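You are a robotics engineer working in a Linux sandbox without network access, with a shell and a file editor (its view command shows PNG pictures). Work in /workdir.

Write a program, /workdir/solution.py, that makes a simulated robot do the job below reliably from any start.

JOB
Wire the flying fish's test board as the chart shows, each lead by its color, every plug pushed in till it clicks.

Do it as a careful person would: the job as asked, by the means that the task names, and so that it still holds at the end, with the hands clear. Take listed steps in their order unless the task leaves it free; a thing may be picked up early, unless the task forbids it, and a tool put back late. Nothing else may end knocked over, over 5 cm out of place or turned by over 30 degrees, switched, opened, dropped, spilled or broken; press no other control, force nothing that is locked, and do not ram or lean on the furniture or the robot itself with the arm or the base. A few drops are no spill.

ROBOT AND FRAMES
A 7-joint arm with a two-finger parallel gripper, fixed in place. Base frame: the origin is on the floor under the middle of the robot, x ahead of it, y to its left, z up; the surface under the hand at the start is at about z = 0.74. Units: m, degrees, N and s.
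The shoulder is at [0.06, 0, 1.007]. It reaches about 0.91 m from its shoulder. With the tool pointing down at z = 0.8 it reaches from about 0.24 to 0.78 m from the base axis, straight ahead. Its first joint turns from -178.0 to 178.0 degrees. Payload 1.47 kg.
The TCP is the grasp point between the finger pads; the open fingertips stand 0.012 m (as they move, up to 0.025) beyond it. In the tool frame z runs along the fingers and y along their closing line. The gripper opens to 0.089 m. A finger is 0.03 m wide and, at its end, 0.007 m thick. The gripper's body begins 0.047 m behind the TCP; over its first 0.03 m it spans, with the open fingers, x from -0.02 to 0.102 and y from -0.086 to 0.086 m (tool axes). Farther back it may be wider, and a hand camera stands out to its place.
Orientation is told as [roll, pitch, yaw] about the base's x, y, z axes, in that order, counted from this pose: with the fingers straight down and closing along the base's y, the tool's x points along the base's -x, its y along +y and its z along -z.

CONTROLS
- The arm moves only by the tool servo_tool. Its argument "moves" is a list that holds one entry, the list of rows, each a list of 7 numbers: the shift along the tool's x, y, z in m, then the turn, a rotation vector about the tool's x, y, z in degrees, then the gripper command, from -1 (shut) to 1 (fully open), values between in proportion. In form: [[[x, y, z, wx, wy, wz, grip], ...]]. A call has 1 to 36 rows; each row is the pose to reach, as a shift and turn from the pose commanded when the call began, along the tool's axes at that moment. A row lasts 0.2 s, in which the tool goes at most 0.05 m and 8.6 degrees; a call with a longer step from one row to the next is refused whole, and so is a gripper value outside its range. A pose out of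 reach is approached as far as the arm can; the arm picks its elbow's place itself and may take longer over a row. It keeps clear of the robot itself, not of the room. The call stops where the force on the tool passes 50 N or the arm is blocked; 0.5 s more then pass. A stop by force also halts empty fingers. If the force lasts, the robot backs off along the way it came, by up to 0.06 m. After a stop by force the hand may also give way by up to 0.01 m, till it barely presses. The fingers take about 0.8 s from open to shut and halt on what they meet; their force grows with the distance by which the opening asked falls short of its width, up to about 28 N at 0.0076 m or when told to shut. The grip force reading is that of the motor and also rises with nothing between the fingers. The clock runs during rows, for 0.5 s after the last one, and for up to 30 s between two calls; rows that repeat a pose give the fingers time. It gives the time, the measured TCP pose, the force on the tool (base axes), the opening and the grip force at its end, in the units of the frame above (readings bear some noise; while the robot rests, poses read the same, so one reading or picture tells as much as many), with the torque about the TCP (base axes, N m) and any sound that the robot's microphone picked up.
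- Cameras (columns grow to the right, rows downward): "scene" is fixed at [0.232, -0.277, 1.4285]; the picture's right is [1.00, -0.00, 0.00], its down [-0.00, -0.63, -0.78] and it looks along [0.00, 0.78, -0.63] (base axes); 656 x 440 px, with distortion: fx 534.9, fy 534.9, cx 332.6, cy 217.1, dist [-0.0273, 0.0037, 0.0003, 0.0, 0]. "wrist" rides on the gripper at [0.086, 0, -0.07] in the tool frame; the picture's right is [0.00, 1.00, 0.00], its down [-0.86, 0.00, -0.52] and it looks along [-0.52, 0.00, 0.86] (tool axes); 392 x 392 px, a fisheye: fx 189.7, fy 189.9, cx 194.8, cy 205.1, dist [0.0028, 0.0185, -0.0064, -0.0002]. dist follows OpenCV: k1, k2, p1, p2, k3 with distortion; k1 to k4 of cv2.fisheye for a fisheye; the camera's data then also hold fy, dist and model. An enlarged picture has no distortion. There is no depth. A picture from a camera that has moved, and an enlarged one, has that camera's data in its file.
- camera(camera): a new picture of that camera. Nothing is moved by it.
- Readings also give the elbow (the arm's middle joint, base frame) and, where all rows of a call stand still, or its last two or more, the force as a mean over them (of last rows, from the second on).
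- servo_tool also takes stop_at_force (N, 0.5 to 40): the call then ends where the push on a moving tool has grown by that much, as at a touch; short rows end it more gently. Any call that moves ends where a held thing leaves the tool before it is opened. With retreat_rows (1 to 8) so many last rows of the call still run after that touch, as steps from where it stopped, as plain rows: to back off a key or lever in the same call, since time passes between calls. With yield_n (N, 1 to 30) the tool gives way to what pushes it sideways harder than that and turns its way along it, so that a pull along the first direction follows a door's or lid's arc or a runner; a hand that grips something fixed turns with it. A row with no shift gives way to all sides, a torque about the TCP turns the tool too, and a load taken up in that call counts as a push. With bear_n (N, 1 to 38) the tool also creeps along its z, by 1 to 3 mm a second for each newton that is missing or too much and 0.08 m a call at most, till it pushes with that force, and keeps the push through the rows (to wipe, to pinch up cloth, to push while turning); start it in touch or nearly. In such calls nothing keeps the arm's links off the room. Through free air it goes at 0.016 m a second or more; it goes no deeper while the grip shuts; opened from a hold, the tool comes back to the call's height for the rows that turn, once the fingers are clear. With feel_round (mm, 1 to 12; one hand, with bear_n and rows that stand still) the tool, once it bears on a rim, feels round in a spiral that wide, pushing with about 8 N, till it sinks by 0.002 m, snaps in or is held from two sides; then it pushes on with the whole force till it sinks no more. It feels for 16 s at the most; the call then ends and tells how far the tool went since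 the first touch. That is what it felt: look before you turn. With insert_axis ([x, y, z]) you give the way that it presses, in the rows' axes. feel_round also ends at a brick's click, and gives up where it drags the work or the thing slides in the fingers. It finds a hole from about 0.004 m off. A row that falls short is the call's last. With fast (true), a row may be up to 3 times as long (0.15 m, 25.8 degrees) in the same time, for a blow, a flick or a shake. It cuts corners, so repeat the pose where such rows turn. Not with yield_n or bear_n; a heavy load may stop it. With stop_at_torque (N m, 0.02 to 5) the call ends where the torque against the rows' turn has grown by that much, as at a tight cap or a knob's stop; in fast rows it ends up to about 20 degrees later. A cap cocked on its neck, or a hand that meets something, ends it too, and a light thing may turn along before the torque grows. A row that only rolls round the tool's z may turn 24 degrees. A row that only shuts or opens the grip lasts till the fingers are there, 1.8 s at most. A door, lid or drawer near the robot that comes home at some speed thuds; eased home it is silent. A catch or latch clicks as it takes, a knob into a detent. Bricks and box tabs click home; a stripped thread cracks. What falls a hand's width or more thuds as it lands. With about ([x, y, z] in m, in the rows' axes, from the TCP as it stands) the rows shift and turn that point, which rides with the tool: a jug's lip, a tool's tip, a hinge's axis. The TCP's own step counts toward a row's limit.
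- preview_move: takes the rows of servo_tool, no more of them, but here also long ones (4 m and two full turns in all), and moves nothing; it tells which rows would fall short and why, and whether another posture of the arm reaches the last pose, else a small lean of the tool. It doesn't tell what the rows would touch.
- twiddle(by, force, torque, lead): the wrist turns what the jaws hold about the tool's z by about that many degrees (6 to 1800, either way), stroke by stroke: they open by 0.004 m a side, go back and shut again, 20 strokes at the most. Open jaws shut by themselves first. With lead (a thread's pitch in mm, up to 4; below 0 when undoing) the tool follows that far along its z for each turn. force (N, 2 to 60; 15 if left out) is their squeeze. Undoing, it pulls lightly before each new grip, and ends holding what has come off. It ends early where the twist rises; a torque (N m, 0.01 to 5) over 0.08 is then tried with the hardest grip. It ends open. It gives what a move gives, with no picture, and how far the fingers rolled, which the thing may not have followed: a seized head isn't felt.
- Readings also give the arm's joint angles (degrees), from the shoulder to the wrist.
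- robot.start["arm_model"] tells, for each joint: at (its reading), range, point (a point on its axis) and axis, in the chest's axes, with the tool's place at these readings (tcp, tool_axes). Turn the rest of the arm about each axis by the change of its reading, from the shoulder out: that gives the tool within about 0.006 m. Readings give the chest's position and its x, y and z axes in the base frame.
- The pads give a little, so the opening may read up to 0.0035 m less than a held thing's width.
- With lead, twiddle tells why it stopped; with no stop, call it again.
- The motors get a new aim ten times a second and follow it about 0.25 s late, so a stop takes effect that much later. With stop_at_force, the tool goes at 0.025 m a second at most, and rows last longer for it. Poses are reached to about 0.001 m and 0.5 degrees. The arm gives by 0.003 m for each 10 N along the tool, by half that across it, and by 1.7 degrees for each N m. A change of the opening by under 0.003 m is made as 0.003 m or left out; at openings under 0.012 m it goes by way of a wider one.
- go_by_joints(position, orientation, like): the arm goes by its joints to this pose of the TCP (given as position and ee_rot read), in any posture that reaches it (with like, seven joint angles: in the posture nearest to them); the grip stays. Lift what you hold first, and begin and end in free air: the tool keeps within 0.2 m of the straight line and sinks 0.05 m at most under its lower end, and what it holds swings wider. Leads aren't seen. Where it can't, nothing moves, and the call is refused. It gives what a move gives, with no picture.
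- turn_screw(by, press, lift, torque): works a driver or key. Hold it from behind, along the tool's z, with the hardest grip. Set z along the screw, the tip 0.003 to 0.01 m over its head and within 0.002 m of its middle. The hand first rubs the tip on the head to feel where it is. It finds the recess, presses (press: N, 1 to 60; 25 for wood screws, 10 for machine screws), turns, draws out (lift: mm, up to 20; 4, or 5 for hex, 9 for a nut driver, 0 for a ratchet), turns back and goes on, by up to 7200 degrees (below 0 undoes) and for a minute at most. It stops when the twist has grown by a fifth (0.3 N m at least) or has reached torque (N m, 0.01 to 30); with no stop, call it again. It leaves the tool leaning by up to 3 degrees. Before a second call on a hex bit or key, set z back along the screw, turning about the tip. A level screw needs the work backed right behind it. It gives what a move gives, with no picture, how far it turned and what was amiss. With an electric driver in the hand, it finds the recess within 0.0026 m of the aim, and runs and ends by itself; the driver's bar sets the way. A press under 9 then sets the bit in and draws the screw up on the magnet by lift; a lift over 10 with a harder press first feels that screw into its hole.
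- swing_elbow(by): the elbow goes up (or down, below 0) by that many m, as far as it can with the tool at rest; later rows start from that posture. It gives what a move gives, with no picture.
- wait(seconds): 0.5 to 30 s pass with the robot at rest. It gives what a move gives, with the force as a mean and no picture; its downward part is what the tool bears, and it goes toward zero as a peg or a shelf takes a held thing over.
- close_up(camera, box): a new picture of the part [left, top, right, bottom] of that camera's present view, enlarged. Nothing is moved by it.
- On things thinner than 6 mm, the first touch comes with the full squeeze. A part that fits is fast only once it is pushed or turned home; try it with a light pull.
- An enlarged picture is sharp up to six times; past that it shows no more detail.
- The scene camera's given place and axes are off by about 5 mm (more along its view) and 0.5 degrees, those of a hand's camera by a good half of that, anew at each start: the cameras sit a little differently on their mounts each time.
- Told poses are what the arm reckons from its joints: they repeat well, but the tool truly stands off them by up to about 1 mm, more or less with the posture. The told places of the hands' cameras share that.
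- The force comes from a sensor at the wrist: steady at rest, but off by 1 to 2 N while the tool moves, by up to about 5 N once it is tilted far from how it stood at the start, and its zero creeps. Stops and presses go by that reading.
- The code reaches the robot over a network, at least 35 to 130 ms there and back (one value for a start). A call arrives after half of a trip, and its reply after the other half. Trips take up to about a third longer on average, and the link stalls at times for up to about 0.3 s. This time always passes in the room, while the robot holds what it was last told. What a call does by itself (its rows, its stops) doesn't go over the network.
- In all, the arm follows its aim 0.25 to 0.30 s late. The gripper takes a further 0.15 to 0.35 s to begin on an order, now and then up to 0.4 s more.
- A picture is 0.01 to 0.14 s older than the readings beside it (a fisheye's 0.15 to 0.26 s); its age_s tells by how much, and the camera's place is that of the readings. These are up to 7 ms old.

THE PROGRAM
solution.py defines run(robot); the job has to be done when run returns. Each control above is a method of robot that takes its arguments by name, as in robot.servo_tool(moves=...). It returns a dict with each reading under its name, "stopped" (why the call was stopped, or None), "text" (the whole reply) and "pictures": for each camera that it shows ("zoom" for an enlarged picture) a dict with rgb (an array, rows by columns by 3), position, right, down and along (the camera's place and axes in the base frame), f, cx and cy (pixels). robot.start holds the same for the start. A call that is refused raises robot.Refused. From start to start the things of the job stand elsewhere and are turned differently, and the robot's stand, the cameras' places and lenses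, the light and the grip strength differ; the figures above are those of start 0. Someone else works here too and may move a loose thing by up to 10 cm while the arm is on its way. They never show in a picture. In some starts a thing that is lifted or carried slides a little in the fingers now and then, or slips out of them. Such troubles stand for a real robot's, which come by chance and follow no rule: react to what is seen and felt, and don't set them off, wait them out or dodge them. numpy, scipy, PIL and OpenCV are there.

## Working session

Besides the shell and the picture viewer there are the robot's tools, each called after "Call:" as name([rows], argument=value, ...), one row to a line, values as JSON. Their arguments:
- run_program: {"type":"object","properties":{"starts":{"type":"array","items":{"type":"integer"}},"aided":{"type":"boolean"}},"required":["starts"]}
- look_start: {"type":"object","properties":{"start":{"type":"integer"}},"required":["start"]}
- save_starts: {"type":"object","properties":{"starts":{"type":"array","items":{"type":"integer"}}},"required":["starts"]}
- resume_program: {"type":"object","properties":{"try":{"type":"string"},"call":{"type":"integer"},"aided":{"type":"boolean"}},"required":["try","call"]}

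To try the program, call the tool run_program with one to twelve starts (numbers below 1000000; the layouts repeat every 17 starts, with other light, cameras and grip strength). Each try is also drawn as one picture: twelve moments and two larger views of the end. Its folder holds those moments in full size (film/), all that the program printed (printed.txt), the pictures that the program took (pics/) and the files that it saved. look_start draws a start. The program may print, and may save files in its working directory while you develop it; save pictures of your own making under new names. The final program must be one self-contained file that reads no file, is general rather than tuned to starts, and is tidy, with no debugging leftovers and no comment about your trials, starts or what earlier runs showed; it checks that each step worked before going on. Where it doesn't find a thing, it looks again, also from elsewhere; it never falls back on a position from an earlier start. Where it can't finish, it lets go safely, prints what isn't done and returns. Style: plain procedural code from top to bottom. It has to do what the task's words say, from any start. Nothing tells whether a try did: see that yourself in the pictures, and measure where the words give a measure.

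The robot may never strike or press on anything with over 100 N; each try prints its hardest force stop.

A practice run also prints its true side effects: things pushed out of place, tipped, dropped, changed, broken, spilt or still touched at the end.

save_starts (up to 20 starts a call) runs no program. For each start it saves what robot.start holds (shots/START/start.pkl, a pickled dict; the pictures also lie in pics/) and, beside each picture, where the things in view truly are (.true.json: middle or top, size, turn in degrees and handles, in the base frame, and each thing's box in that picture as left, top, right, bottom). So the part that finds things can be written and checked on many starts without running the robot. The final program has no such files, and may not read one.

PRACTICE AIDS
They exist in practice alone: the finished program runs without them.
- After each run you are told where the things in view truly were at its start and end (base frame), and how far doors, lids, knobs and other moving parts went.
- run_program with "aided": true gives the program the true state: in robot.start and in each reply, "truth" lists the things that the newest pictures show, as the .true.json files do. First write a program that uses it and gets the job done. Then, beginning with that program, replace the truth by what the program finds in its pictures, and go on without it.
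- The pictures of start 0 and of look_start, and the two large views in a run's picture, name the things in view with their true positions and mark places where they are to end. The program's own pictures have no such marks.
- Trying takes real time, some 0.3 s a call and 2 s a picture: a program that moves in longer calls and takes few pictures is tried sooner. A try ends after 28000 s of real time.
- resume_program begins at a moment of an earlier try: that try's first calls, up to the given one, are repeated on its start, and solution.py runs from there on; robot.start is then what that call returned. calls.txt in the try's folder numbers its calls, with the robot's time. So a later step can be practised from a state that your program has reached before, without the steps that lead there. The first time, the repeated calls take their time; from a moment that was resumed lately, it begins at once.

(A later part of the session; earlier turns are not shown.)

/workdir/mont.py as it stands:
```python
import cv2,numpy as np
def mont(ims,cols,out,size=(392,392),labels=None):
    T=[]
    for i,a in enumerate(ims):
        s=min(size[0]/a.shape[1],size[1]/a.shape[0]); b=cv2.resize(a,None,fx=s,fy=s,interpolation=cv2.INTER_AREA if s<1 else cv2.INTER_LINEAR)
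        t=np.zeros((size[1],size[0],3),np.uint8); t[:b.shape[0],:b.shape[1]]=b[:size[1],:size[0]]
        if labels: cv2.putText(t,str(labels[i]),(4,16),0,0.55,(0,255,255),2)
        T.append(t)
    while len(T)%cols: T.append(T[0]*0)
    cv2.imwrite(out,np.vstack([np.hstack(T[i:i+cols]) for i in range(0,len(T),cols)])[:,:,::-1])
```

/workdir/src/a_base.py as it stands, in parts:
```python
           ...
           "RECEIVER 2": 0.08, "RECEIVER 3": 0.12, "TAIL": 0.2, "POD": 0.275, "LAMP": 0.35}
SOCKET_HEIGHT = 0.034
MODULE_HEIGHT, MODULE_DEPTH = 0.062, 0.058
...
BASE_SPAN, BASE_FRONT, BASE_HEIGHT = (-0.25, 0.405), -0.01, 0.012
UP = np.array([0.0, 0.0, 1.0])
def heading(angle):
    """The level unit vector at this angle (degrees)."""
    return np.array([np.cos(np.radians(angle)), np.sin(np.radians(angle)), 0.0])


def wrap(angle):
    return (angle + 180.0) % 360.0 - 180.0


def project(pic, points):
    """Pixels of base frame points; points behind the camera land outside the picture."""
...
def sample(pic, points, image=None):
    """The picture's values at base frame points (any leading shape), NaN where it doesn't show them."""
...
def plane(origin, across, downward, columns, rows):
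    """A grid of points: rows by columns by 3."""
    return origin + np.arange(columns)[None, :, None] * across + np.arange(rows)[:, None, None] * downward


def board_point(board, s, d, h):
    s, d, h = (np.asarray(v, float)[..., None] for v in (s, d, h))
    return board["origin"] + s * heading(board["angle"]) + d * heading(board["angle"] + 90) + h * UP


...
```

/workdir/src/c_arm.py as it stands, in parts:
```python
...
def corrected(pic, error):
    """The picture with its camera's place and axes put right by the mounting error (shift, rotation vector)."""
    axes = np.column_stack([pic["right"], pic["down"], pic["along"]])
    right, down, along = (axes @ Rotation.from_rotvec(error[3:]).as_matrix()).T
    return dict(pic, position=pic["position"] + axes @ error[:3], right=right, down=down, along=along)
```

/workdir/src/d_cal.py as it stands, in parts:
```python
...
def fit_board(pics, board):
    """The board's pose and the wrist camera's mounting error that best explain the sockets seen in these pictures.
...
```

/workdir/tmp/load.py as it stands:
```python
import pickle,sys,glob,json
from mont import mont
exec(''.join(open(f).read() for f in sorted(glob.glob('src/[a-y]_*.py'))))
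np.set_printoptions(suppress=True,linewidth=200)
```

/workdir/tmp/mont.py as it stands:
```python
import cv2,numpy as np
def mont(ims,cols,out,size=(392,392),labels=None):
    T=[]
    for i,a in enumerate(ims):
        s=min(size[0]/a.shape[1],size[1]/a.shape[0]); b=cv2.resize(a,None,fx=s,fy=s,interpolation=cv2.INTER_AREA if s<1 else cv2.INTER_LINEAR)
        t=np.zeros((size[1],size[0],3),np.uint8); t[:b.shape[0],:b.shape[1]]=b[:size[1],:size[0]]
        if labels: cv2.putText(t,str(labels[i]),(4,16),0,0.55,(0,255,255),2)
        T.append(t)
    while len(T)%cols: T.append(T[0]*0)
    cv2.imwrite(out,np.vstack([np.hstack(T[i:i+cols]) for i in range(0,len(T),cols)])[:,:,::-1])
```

View /workdir/tmp/a.png

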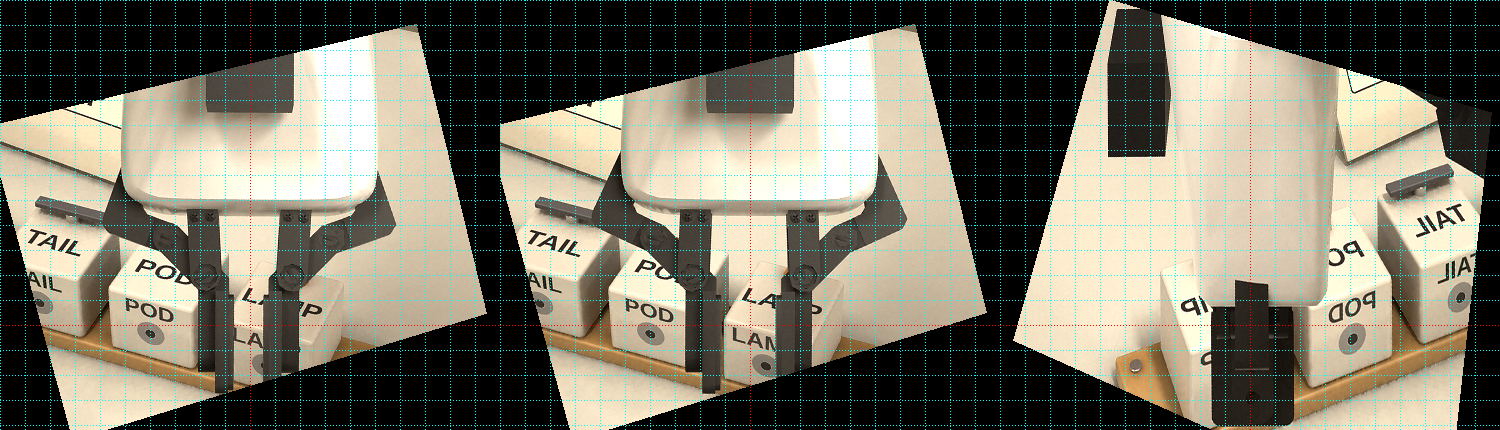

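```bash
cd /workdir; sed -i 's/^SOCKET_HEIGHT = 0.034/SOCKET_HEIGHT = 0.0335/' src/a_base.py; cat > src/e_see.py <<'E'


# Each lead's tint against the table: log(red / green), and log(red and green / blue).
TINTS = {"red": (0.93, 0.54), "yellow": (0.14, 0.93), "blue": (-0.37, -0.71), "green": (-0.67, 0.12)}
# The plug as round parts along its axis, from the front of its body (the nose): start, radius, end, radius.
PLUG_RADIUS, PIN_LENGTH = 0.006, 0.009
PLUG_PARTS = [(0.0, PLUG_RADIUS, -0.026, PLUG_RADIUS), (-0.026, 0.0043, -0.037, 0.0028), (-0.037, 0.0017, -0.046, 0.0017)]
PIN_PART = (PIN_LENGTH, 0.0027, 0.0, 0.0027)


def tints(rgb):
    logs = np.log(rgb + 4.0)
    return logs.mean(-1), np.stack([logs[..., 0] - logs[..., 1], logs[..., :2].mean(-1) - logs[..., 2]], -1)


def outline(pic, corners, grow=0):
    """The picture's pixels that the convex hull of these points covers."""
    mask = np.zeros(pic["rgb"].shape[:2], np.uint8)
    cv2.fillConvexPoly(mask, cv2.convexHull(np.clip(project(pic, corners), -3000, 3000).round().astype(np.int32)), 1)
    return cv2.dilate(mask, np.ones((2 * grow + 1,) * 2, np.uint8)) > 0


def box_corners(*spans):
    return np.array(np.meshgrid(*spans)).reshape(3, -1).T


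def paint(pic, state, distance):
    """Adds to the picture how much each pixel looks like each lead (0 to 1), for things at about this distance."""
    per_mm = pic["f"] / distance / 1000
    bright, tint = tints(cv2.GaussianBlur(pic["rgb"].astype(np.float32), (0, 0), max(0.6, 0.25 * per_mm)))
    tint -= state["table tint"]
    strength = np.linalg.norm(tint, axis=-1)
    maps = {}
    for colour, wanted in TINTS.items():
        along = tint @ np.array(wanted) / np.dot(wanted, wanted)
        hue = along * np.linalg.norm(wanted) / (strength + 1e-6)
        maps[colour] = np.clip((along - 0.3) / 0.3, 0, 1) * np.clip((hue - 0.85) / 0.06, 0, 1)
    window = np.ones((int(32 * per_mm) | 1,) * 2, np.uint8)
    ground = cv2.morphologyEx(bright, cv2.MORPH_CLOSE, window)
    maps["black"] = np.clip((ground - bright - 0.65) / 0.3, 0, 1) * np.clip((0.36 - strength) / 0.14, 0, 1)
    base = box_corners((BASE_SPAN[0] - 0.002, BASE_SPAN[1] + 0.002), (BASE_FRONT - 0.002, 0.07), (0.0, BASE_HEIGHT))
    wood = outline(pic, board_point(state["board"], *base.T))
    maps["yellow"][wood] *= np.clip((tint[wood][:, 1] - 0.75) / 0.15, 0, 1)
    return dict(pic, maps={colour: values.astype(np.float32) for colour, values in maps.items()})


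def plug_kernel(angle):
    """Weights, a millimetre a cell, that sum a map of one colour to about 1.4 at the nose of a plug lying so."""
    rows, columns = np.mgrid[-52:53, -52:53]
    cos, sin, _ = heading(angle)
    x, y = columns * cos + rows * sin, np.abs(rows * cos - columns * sin)
    kernel = np.zeros(x.shape, np.float32)
    for back, front, inner, outer, weight in ((-25, -1, 0, 5, 1.0), (-25, -1, 8, 12, -0.8), (2, 9, 0, 6, -0.4),
                                              (-36, -27, 0, 2.5, 0.3), (-38, -30, 5.5, 8, -0.15), (-50, -39, 0, 3, 0.25)):
        part = (x >= back) & (x <= front) & (y >= inner) & (y <= outer)
        kernel[part] += weight / part.sum()
    return kernel


def find_plugs(pic, board, colour, s_span, d_span, height=PLUG_RADIUS):
    """Likely plugs of this colour lying in that part of the table, the likeliest first."""
    across, onward = 0.001 * heading(board["angle"]), 0.001 * heading(board["angle"] + 90)
    corner = board_point(board, s_span[0], d_span[0], height)
    grid = plane(corner, across, onward, round(np.ptp(s_span) * 1000), round(np.ptp(d_span) * 1000))
    flat = np.nan_to_num(sample(pic, grid, pic["maps"][colour]))
    if cv2.blur(flat, (8, 8)).max() < 0.6:
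        return []
    angles = np.arange(0, 360, 10)
    scores = np.array([cv2.filter2D(flat, -1, plug_kernel(a), borderType=cv2.BORDER_CONSTANT) for a in angles])
    best, turned, plugs = scores.max(0), scores.argmax(0), []
    rows, columns = np.mgrid[:flat.shape[0], :flat.shape[1]]
    back = np.array([heading(a) for a in angles])[turned] * 13
    middles = np.dstack([columns - back[..., 0], rows - back[..., 1]])
    while best.max() > 0.7 and len(plugs) < 5:
        j, i = np.unravel_index(best.argmax(), best.shape)
        axis = heading(board["angle"] + angles[turned[j, i]])
        plugs.append({"colour": colour, "nose": grid[j, i], "axis": axis, "score": float(best[j, i])})
        offset = middles - middles[j, i]
        along = offset @ back[j, i, :2] / 13
        best[(np.abs(along) < 24) & ((offset ** 2).sum(-1) - along ** 2 < 81) | ((offset ** 2).sum(-1) < 110)] = 0
    return plugs


def part_distance(pic, pixels, nose, axis, part):
    """How far, in pixels, these pixels lie outside the outline of one round part of a plug."""
    side = np.cross(axis, pic["position"] - nose)
    side /= np.linalg.norm(side)
    turns = np.linspace(0, 2 * np.pi, 24, endpoint=False)[:, None]
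    circle = np.cos(turns) * side + np.sin(turns) * np.cross(axis, side)
    rims = project(pic, np.vstack([nose + part[0] * axis + part[1] * circle, nose + part[2] * axis + part[3] * circle]))
    edges = rims[[24, 36]] - rims[[0, 12]]
    directions = np.arctan2(*edges.T[::-1])
    directions = np.r_[directions[0] + turns[::2, 0], directions[1] + turns[6::12, 0], directions[0] + turns[1::2, 0]]
    normals = np.stack([np.cos(directions), np.sin(directions)]).astype(np.float32)
    return (pixels @ normals - (rims @ normals).max(0)).max(1)


def plug_distance(pic, pixels, nose, axis):
    return np.min([part_distance(pic, pixels, nose, axis, part) for part in PLUG_PARTS], axis=0)


def fit_plug(pics, plug, leeway):
    """Fits the plug's outline to the pictures. Leeway: how far it may lie off along, across and up, and turn or tip."""
    colour, axis = plug["colour"], plug["axis"]
    side = np.cross(UP, axis) / np.linalg.norm(np.cross(UP, axis))
    frame = np.array([axis, side, np.cross(axis, side)])

    def posed(x):
        turned = axis + x[3:] @ frame[1:]
        return plug["nose"] + x[:3] @ frame, turned / np.linalg.norm(turned)

    x = np.zeros(5)
    for softness in (2.0, 1.0, 0.5):
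        data = []
        for pic in pics:
            per_mm = pic["f"] / ((plug["nose"] - pic["position"]) @ pic["along"]) / 1000
            step = max(1, int(0.45 * per_mm * max(1.0, softness)))
            rows, columns = (v.ravel() for v in np.mgrid[0:pic["rgb"].shape[0]:step, 0:pic["rgb"].shape[1]:step])
            pixels = np.stack([columns, rows], 1).astype(np.float32)
            others = np.max([pic["maps"][c] for c in TINTS if c != colour], axis=0) > 0.5
            known = ~(others | pic.get("fingers", False))
            keep = known[rows, columns] & (np.abs(plug_distance(pic, pixels, *posed(x))) < (1.5 + 2 * softness) * per_mm)
            keep[keep] = part_distance(pic, pixels[keep], *posed(x), PIN_PART) > 0.7 * per_mm
            blur = 0.6 * softness * per_mm
            seen = (cv2.GaussianBlur(pic["maps"][colour] * known, (0, 0), blur)
                    / (cv2.GaussianBlur(known.astype(np.float32), (0, 0), blur) + 1e-6))
            data.append((pic, pixels[keep], seen[rows[keep], columns[keep]], 0.35 * softness * per_mm, step / per_mm))

        def misfit(x):
            return np.concatenate([(0.5 - 0.5 * np.tanh(plug_distance(pic, pixels, *posed(x)) / (2 * edge)) - seen) * cell
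                                   for pic, pixels, seen, edge, cell in data] + [0.5 * x / leeway])

        scale = np.array([1e-3, 1e-3, 1e-3, 0.05, 0.05])
        x = (least_squares(lambda y: misfit((y - 50) * scale), x / scale + 50, diff_step=1e-3, max_nfev=15).x - 50) * scale
    nose, axis = posed(x)
    inside = nose - np.linspace(0.002, 0.024, 12)[:, None] * axis
    filled = np.mean([np.nan_to_num(sample(pic, inside, pic["maps"][colour])).mean() for pic in pics])
    area = sum(len(seen) * cell ** 2 for _, _, seen, _, cell in data)
    return dict(plug, nose=nose, axis=axis, filled=filled, misfit=np.sqrt((misfit(x)[:-5] ** 2).sum() / (area + 1e-6)))
E
cat > tmp/t7.py <<'E'
exec(open('tmp/load.py').read())
import time
ims=[]
COL={'red':(255,0,0),'yellow':(255,255,0),'blue':(0,80,255),'green':(0,200,0),'black':(255,255,255)}
def painted(p): return np.clip(sum(p['maps'][c][...,None]*np.array(v) for c,v in COL.items()),0,255).astype(np.uint8)
for d,st in (('runs/008_start17',17),('runs/008_start18',18)):
    log=pickle.load(open(d+'/log.pkl','rb'))
    b,e,fit=fit_board([p for r,p in log['cal']],log['board'])
    T=[t for t in json.load(open(f'shots/{st}/pics/000_scene.true.json'))['things'] if 'plug' in t['name']]
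    ov=corrected(log['over'],e); tt=np.nanmedian(tints(sample(ov,plane(board_point(b,-0.2,-0.25,0),heading(-45)*0.005,heading(45)*0.005,120,45)))[1],(0,1))
    state={'board':b,'table tint':tt}; print(tt)
    for (r,p,z),s in zip(log['sur'],(0.40,0.18,-0.04,-0.26)):
        t0=time.time()
        q=paint(corrected(z,e),state,0.3); ims.append(painted(q)); print(np.median(tints(z['rgb'].astype(float))[1],(0,1)))
        for c in COL:
            for pl in find_plugs(q,b,c,(s-0.17,s+0.17),(-0.32,-0.012)):
                f=fit_plug([q],pl,np.array([.01,.01,.001,.3,.03]))
                m=f['nose']-0.014*f['axis']; t=min(T,key=lambda t:np.linalg.norm(t['centre']-m))
                a=heading(t['yaw']+90); l=heading(t['yaw'])
                print('  ',c,round(pl['score'],2),t['name'],np.round((m-t['centre'])@np.c_[a,l,UP]*1e3,1),round(wrap(np.degrees(np.arctan2(f['axis'][1],f['axis'][0]))-t['yaw']-90),1),round(f['filled'],2),round(f['misfit'],2))
        print(round(time.time()-t0,1))
mont(ims,4,'tmp/a.png')
E
python3 tmp/t7.py
```

```text
[0.07313371 0.1524601 ]
[0.07342747 0.15082324]
   yellow 1.44 yellow plug [-3.3  0.6  2.6] -0.2 1.0 0.51
   yellow 1.4 yellow plug [-3.3  1.3  2.8] -0.6 1.0 0.53
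   yellow 1.03 yellow plug [-5.6  0.6  0.4] -176.6 1.0 0.48
   yellow 1.02 yellow plug [-4.1 -0.2 -0.4] -175.3 1.0 0.51
   yellow 0.83 yellow plug [-35.9   0.9  -0. ] -175.9 0.99 0.74
2.7
[0.07503519 0.15550709]
   yellow 1.43 yellow plug [-0.5  0.3  3.2] 1.3 1.0 0.51
   yellow 1.38 yellow plug [-0.9  0.9  3.4] 1.5 1.0 0.56
   yellow 1.01 yellow plug [-6.5 -0.4  0.2] 174.4 1.0 0.5
   yellow 0.95 yellow plug [-4.8 -0.4  0.2] 178.2 1.0 0.51
   yellow 0.87 yellow plug [-31.7  -0.1  -1.9] -174.7 0.95 0.58
   blue 1.45 blue plug [-0.   0.2  1.4] 0.3 1.0 0.42
   blue 1.45 blue plug [-0.   0.7  1.6] -0.3 1.0 0.2
   blue 0.95 blue plug [-2.8  0.6 -0.8] -178.0 1.0 0.57
   blue 0.94 blue plug [-5.1 -0.3 -1.5] -177.3 1.0 0.54
   blue 0.79 blue plug [-31.7   1.8  -1.7] -167.8 0.3 0.61
   green 1.47 green plug [-2.5 -0.8  2.4] -0.5 1.0 0.36
   green 1.44 green plug [-1.4  0.4  2.7] 1.3 1.0 0.41
   green 1.21 blue plug [36.9 20.8  0.4] -65.1 0.85 0.61
   green 1.11 blue plug [30.1  4.  -2.6] 108.0 0.75 0.47
   green 1.09 green plug [-10.5   1.3   0.5] -170.2 1.0 0.44
7.2
[0.07770898 0.15780439]
   red 1.4 red plug [-1.2 -0.9  1.5] -1.2 1.0 0.37
   red 1.39 red plug [-1.4 -1.   2.5] -0.2 1.0 0.4
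   red 0.94 red plug [-7.   0.7 -1. ] -174.8 1.0 0.46
   red 0.94 red plug [-6.2 -0.2 -1.6] -177.0 1.0 0.53
   red 0.72 red plug [-39.1   2.7  -3.4] -177.0 0.68 0.71
   blue 1.45 blue plug [-0.8  0.2  1.5] -0.3 1.0 0.2
   blue 1.45 blue plug [-0.9 -0.3  0.9] -0.7 1.0 0.41
   blue 1.01 blue plug [ 0.3  0.6 -1.4] 179.9 1.0 0.37
   blue 1.0 blue plug [-1.6 -0.4 -3. ] -178.9 1.0 0.43
   blue 0.78 blue plug [-41.6   2.   -0.9] -171.9 0.23 0.71
   green 1.1 blue plug [33.   8.2 -1.5] -72.2 0.91 0.61
   green 1.1 blue plug [ 27.3 -15.4   0.9] 93.7 0.68 0.66
   green 0.71 blue plug [ 29.1 -17.7  -0.3] 88.3 0.61 0.73
   black 1.39 black plug [-0.3  0.2 -0.5] 0.2 0.96 0.51
   black 1.34 black plug [-0.4  0.7 -0.4] 0.2 1.0 0.35
   black 0.94 black plug [-6.1  0.6 -3.6] 179.2 0.95 0.51
   black 0.92 black plug [-7.5  0.5 -0.2] 172.9 0.99 0.41
8.7
[0.07654008 0.16241272]
   red 0.85 red plug [-2.5 -0.3 -0.6] 0.3 0.83 0.4
   red 0.84 red plug [-1.2  0.4  0.3] 0.8 1.0 0.37
   red 0.7 red plug [-39.3   2.6  -0.7] -169.5 0.32 0.74
   black 0.99 red plug [-45.1  44.7  -4.1] 114.6 0.79 0.53
2.2
[0.06610918 0.1494813 ]
[0.06771817 0.15059521]
   yellow 1.47 yellow plug [-4.3  0.5  2.5] 0.4 1.0 0.29
   yellow 1.47 yellow plug [-3.8  1.2  3.1] 0.5 1.0 0.28
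   yellow 1.02 yellow plug [-6.9  0.2  0.5] -175.9 1.0 0.55
   yellow 1.01 yellow plug [-8.1 -0.1 -0.2] -178.3 1.0 0.56
   yellow 0.82 yellow plug [-39.3   2.3   1.2] -171.1 0.61 0.62
   green 1.24 green plug [ 1.6  1.  -1. ] -0.2 1.0 0.09
   green 1.21 green plug [ 1.1  0.8 -1.3] 0.3 1.0 0.1
   green 0.82 green plug [-4.5  1.2 -0.7] -176.2 1.0 0.53
3.9
[0.06899287 0.15720257]
   yellow 1.44 yellow plug [-2.2  0.1  1.7] 0.9 1.0 0.25
   yellow 1.44 yellow plug [-2.8 -0.1  0.8] 0.2 1.0 0.26
   yellow 0.96 yellow plug [-6.8 -0.3  0.3] 178.2 1.0 0.53
   yellow 0.95 yellow plug [-6.7 -0.1  0.1] 179.6 1.0 0.54
   yellow 0.81 yellow plug [-16.    0.7   0.3] -168.1 0.8 0.46
   blue 1.39 blue plug [0.3 0.9 1.5] -0.0 1.0 0.54
   blue 1.38 blue plug [0.3 0.7 0.5] 0.0 1.0 0.5
   blue 0.94 blue plug [-6.1  1.7 -2. ] -175.9 1.0 0.45
   blue 0.93 blue plug [-5.6  1.9 -2.3] -175.8 1.0 0.43
   green 1.45 green plug [1.1 0.7 0. ] -0.3 1.0 0.19
   green 1.44 green plug [ 0.7  0.4 -0.2] 0.3 1.0 0.2
   green 1.02 green plug [-3.5  0.4 -2.5] -177.8 1.0 0.58
   green 0.99 green plug [-3.3  0.4 -2.1] -172.6 1.0 0.52
   green 0.89 green plug [-12.4   1.7  -1.1] -168.9 0.78 0.48
6.8
[0.07263918 0.16216323]
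   red 1.44 red plug [ 0.5 -0.5  1.2] -1.2 1.0 0.26
   red 1.44 red plug [ 0.9 -0.5  0.8] -0.1 1.0 0.29
   red 0.97 red plug [-5.3  0.7 -2.1] -177.3 1.0 0.49
   red 0.94 red plug [-6.   0.7 -1.4] -177.6 1.0 0.5
   red 0.72 red plug [-36.1   2.8  -3.3] -175.2 0.53 0.72
   black 1.35 black plug [-2.4 -0.5  1.3] -1.2 1.0 0.45
   black 1.3 black plug [-2.  -1.4 -0.3] -0.6 0.82 0.51
   black 0.94 black plug [-7.9 -0.5 -0.8] 172.0 1.0 0.52
   black 0.85 black plug [-9.  -0.9 -2.2] -175.8 0.86 0.49
   black 0.75 black plug [-21.4   0.4  -1.5] -169.1 0.6 0.64
4.8
[0.07461086 0.17638064]
   red 0.8 red plug [ 1.2  0.5 -1.5] 0.1 1.0 0.27
0.8
```

View /workdir/tmp/a.png

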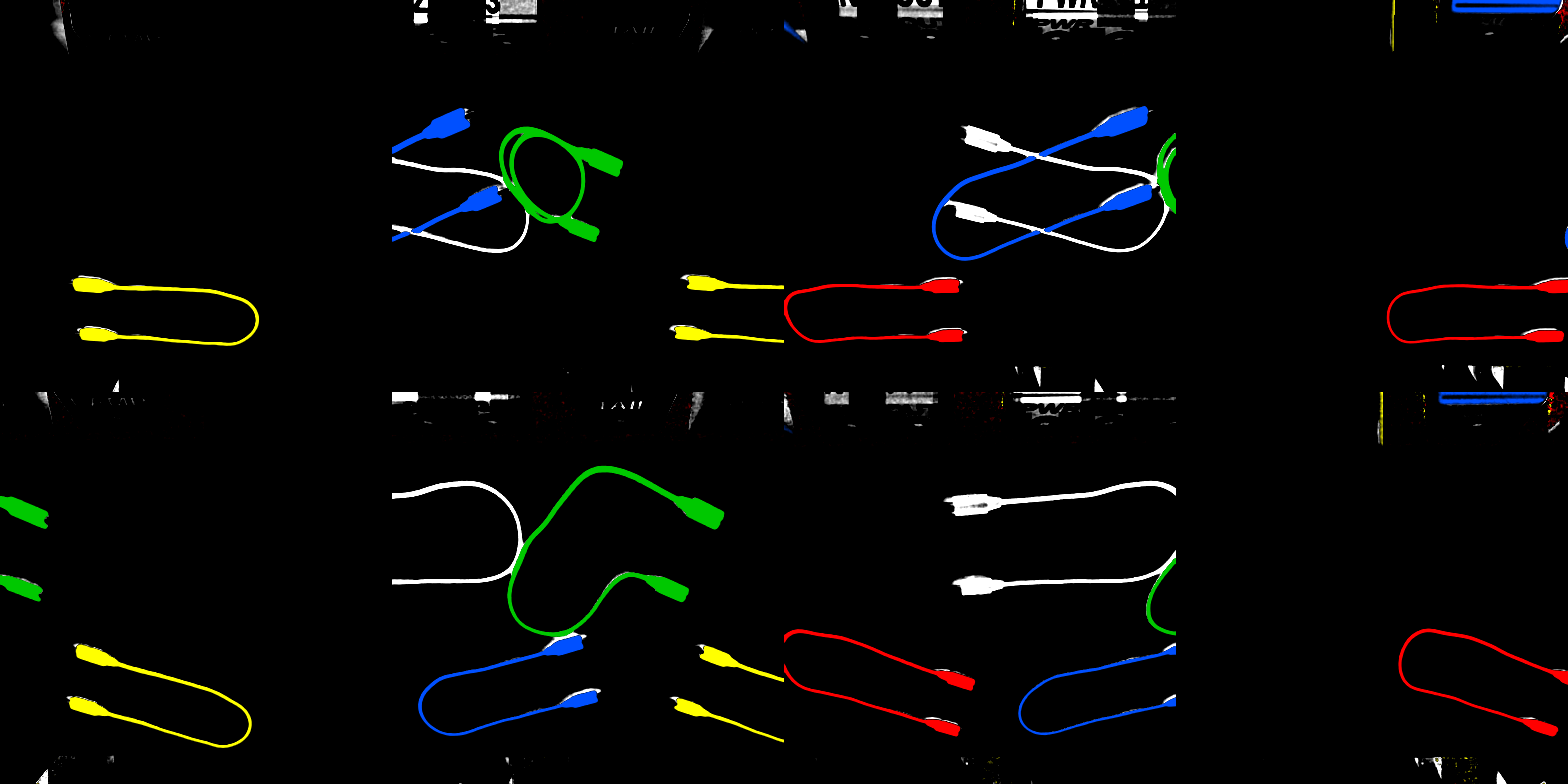

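```bash
cd /workdir; cat >> tmp/load.py <<'E'
COL={'red':(255,0,0),'yellow':(255,255,0),'blue':(0,80,255),'green':(0,200,0),'black':(255,255,255)}
def painted(p): return np.clip(sum(p['maps'][c][...,None]*np.array(v) for c,v in COL.items()),0,255).astype(np.uint8)
def bright(a): return np.clip(a*(190/np.percentile(a,90)),0,255).astype(np.uint8)
def overlay(q,f,size=240,maps=False,half=0.035):
    c=project(q,f['nose']-0.014*f['axis'])[0]; k=size/(2*half*q['f']/((f['nose']-q['position'])@q['along']))
    M=np.array([[k,0,size/2-k*c[0]],[0,k,size/2-k*c[1]]])
    im=cv2.warpAffine(painted(q) if maps else bright(q['rgb']),M,(size,size))
    r,cc=np.mgrid[:size,:size]; px=(np.stack([cc.ravel(),r.ravel()],1)-size/2)/k+c
    for d,col in ((plug_distance(q,px,f['nose'],f['axis']),(255,0,255)),(part_distance(q,px,f['nose'],f['axis'],PIN_PART),(0,255,255))):
        im[(np.abs(d)*k<0.5).reshape(size,size)]=col
    return im
E
cat > tmp/t7.py <<'E'
exec(open('tmp/load.py').read())
ims=[];i2=[]
for d,st in (('runs/008_start17',17),('runs/008_start18',18)):
    log=pickle.load(open(d+'/log.pkl','rb'))
    b,e,fit=fit_board([p for r,p in log['cal']],log['board'])
    state={'board':b,'table tint':np.array([0.07,0.15])}
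    for (r,p,z),s in list(zip(log['sur'],(0.40,0.18,-0.04,-0.26)))[1:3]:
        q=paint(corrected(z,e),state,0.3)
        for c in COL:
            for pl in find_plugs(q,b,c,(s-0.17,s+0.17),(-0.32,-0.012))[:1]:
                if pl['score']<1.25: continue
                f=fit_plug([q],pl,np.array([.01,.01,.001,.3,.03])); ims.append(overlay(q,f,200)); i2.append(overlay(q,f,200,True))
mont(ims[:6]+i2[:6]+ims[6:12]+i2[6:12],6,'tmp/a.png',size=(200,200))
E
python3 tmp/t7.py
```

```text
(no output)
```

View /workdir/tmp/a.png

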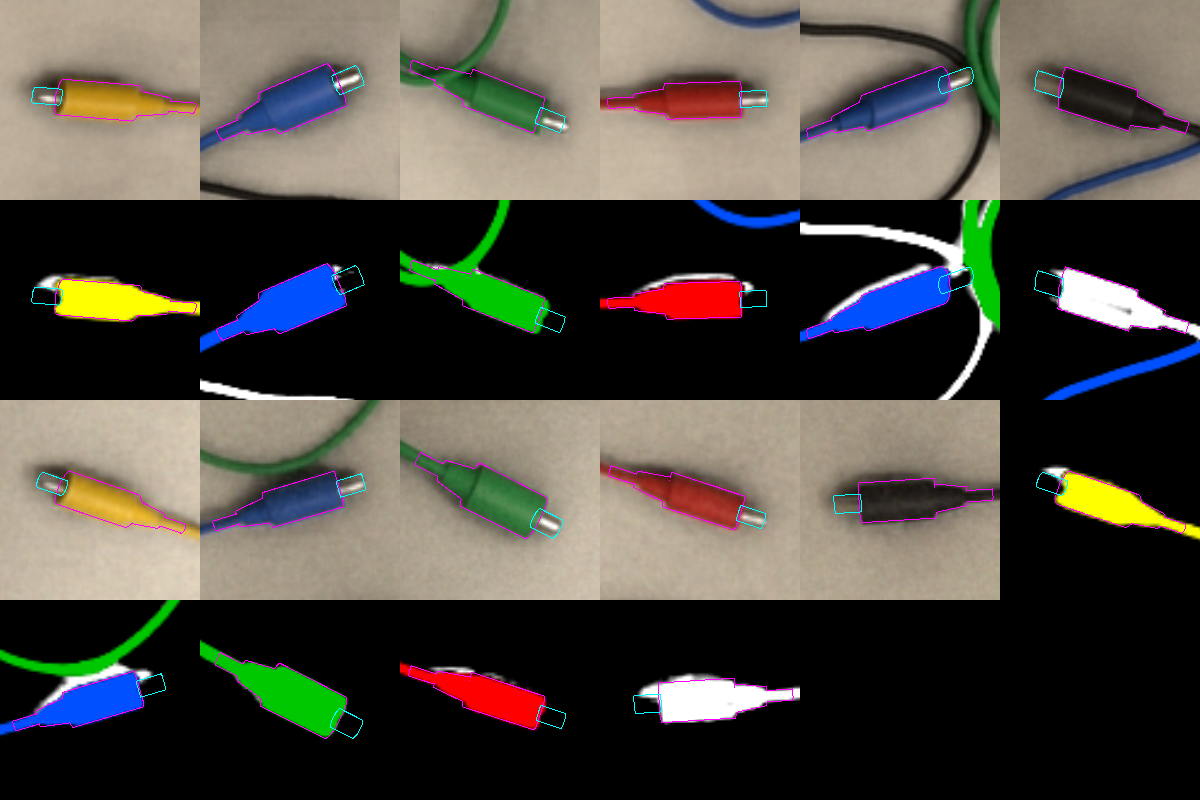

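```bash
cd /workdir; cat > tmp/t8.py <<'E'
exec(open('tmp/load.py').read())
log=pickle.load(open('runs/008_start17/log.pkl','rb'))
b,e,fit=fit_board([p for r,p in log['cal']],log['board'])
state={'board':b,'table tint':np.array([0.07,0.15])}
r,p,z=log['sur'][1]; s=0.18
q=paint(corrected(z,e),state,0.3)
pl=find_plugs(q,b,'yellow',(s-0.17,s+0.17),(-0.32,-0.012))[0]
f=fit_plug([q],pl,np.array([.01,.01,.001,.3,.03])); print(f)
r,c=np.mgrid[:392,:392]; px=np.stack([c.ravel(),r.ravel()],1).astype(np.float32)
d=plug_distance(q,px,f['nose'],f['axis']); print(d.shape,(np.abs(d)<3.5).sum(),(d<0).sum(),(q['maps']['yellow'].ravel()[np.abs(d)<3.5]>0.5).sum(), q['rgb'].shape,q['f'],q['maps']['yellow'].max())
m=np.abs(d)<3.5; print(np.sqrt((((d<0)-q['maps']['yellow'].ravel())[m]**2).mean()))
E
python3 tmp/t8.py; python3 -c "
import cv2,numpy as np
a=np.random.rand(50,50).astype(np.float32); k=np.ones((50,50),bool)
print((a*k).dtype, cv2.GaussianBlur(a*k,(0,0),0.4).mean(), (~(k|False)).dtype)"
```

```text
{'colour': 'yellow', 'nose': array([0.34927331, 0.28294822, 0.74759285]), 'axis': array([-0.66894577,  0.73737952, -0.09371767]), 'score': 1.426163911819458, 'filled': np.float32(1.0), 'misfit': np.float64(0.5143989675424226)}
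(153664,) 793 504 383 (392, 392, 3) 304.5 1.0
0.26123315
float32 0.4997732 bool
```

```bash
cd /workdir; sed -e 's/^    nose, axis = posed(x)/        pic, pixels, seen, edge, cell = data[0]; print(softness,x,len(seen),seen.mean(),(plug_distance(pic,pixels,*posed(x))<0).mean(),misfit(x)[:-5].std(),misfit(x)[-5:]); globals()["DBG"]=(pixels,seen,misfit(x)[:-5])\n    nose, axis = posed(x)/' src/e_see.py > tmp/e_dbg.py; sed -i "s#^log=#exec(open('tmp/e_dbg.py').read())\nlog=#" tmp/t8.py; cat >> tmp/t8.py <<'E'
px,seen,res=DBG; px=px.astype(int); px-=px.min(0); A=np.full((px[:,1].max()+1,px[:,0].max()+1),' ')
for (c,r),v in zip(px,res): A[r,c]='+' if v>0.4 else '-' if v<-0.4 else '.'
print('\n'.join(''.join(l) for l in A))
E
python3 tmp/t8.py
```

```text
2.0 [-0.00050389 -0.00187144  0.00106464 -0.05755236 -0.06369711] 1115 0.42727885 0.39461883408071746 0.10678560573320658 [-0.02519429 -0.09357221  0.53231825 -0.09592061 -1.06161854]
1.0 [ 0.00035709 -0.00202859  0.00152561 -0.05219297 -0.08413397] 752 0.4991285 0.45611702127659576 0.16123726003274666 [ 0.01785446 -0.10142953  0.76280477 -0.08698828 -1.40223281]
0.5 [ 0.00054763 -0.0020207   0.00159285 -0.04808121 -0.0942407 ] 553 0.5357453 0.48282097649186256 0.21526986842150017 [ 0.02738132 -0.10103515  0.79642689 -0.08013534 -1.57067841]
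{'colour': 'yellow', 'nose': array([0.34927331, 0.28294822, 0.74759285]), 'axis': array([-0.66894577,  0.73737952, -0.09371767]), 'score': 1.426163911819458, 'filled': np.float32(1.0), 'misfit': np.float64(0.5143989675424226)}
(153664,) 793 504 383 (392, 392, 3) 304.5 1.0
0.26123315
    ..                                                 
   ...............                                     
  ............................                         
  ........-----------.............                     
 .--...................-...........                    
 .-...........................+++....                  
     .           ...............+........              
                             ................          
                               ...............         
                               ..........++........... 
                               .    ...................
                               .        ...........----
    .                         ..         ............--
.......                       ......................---
...................           .............--.......---
..+.....................................++..........---
.......------......................................... 
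 ................--------....++.............     ....  
      ............................                     
                  ..............                       
```

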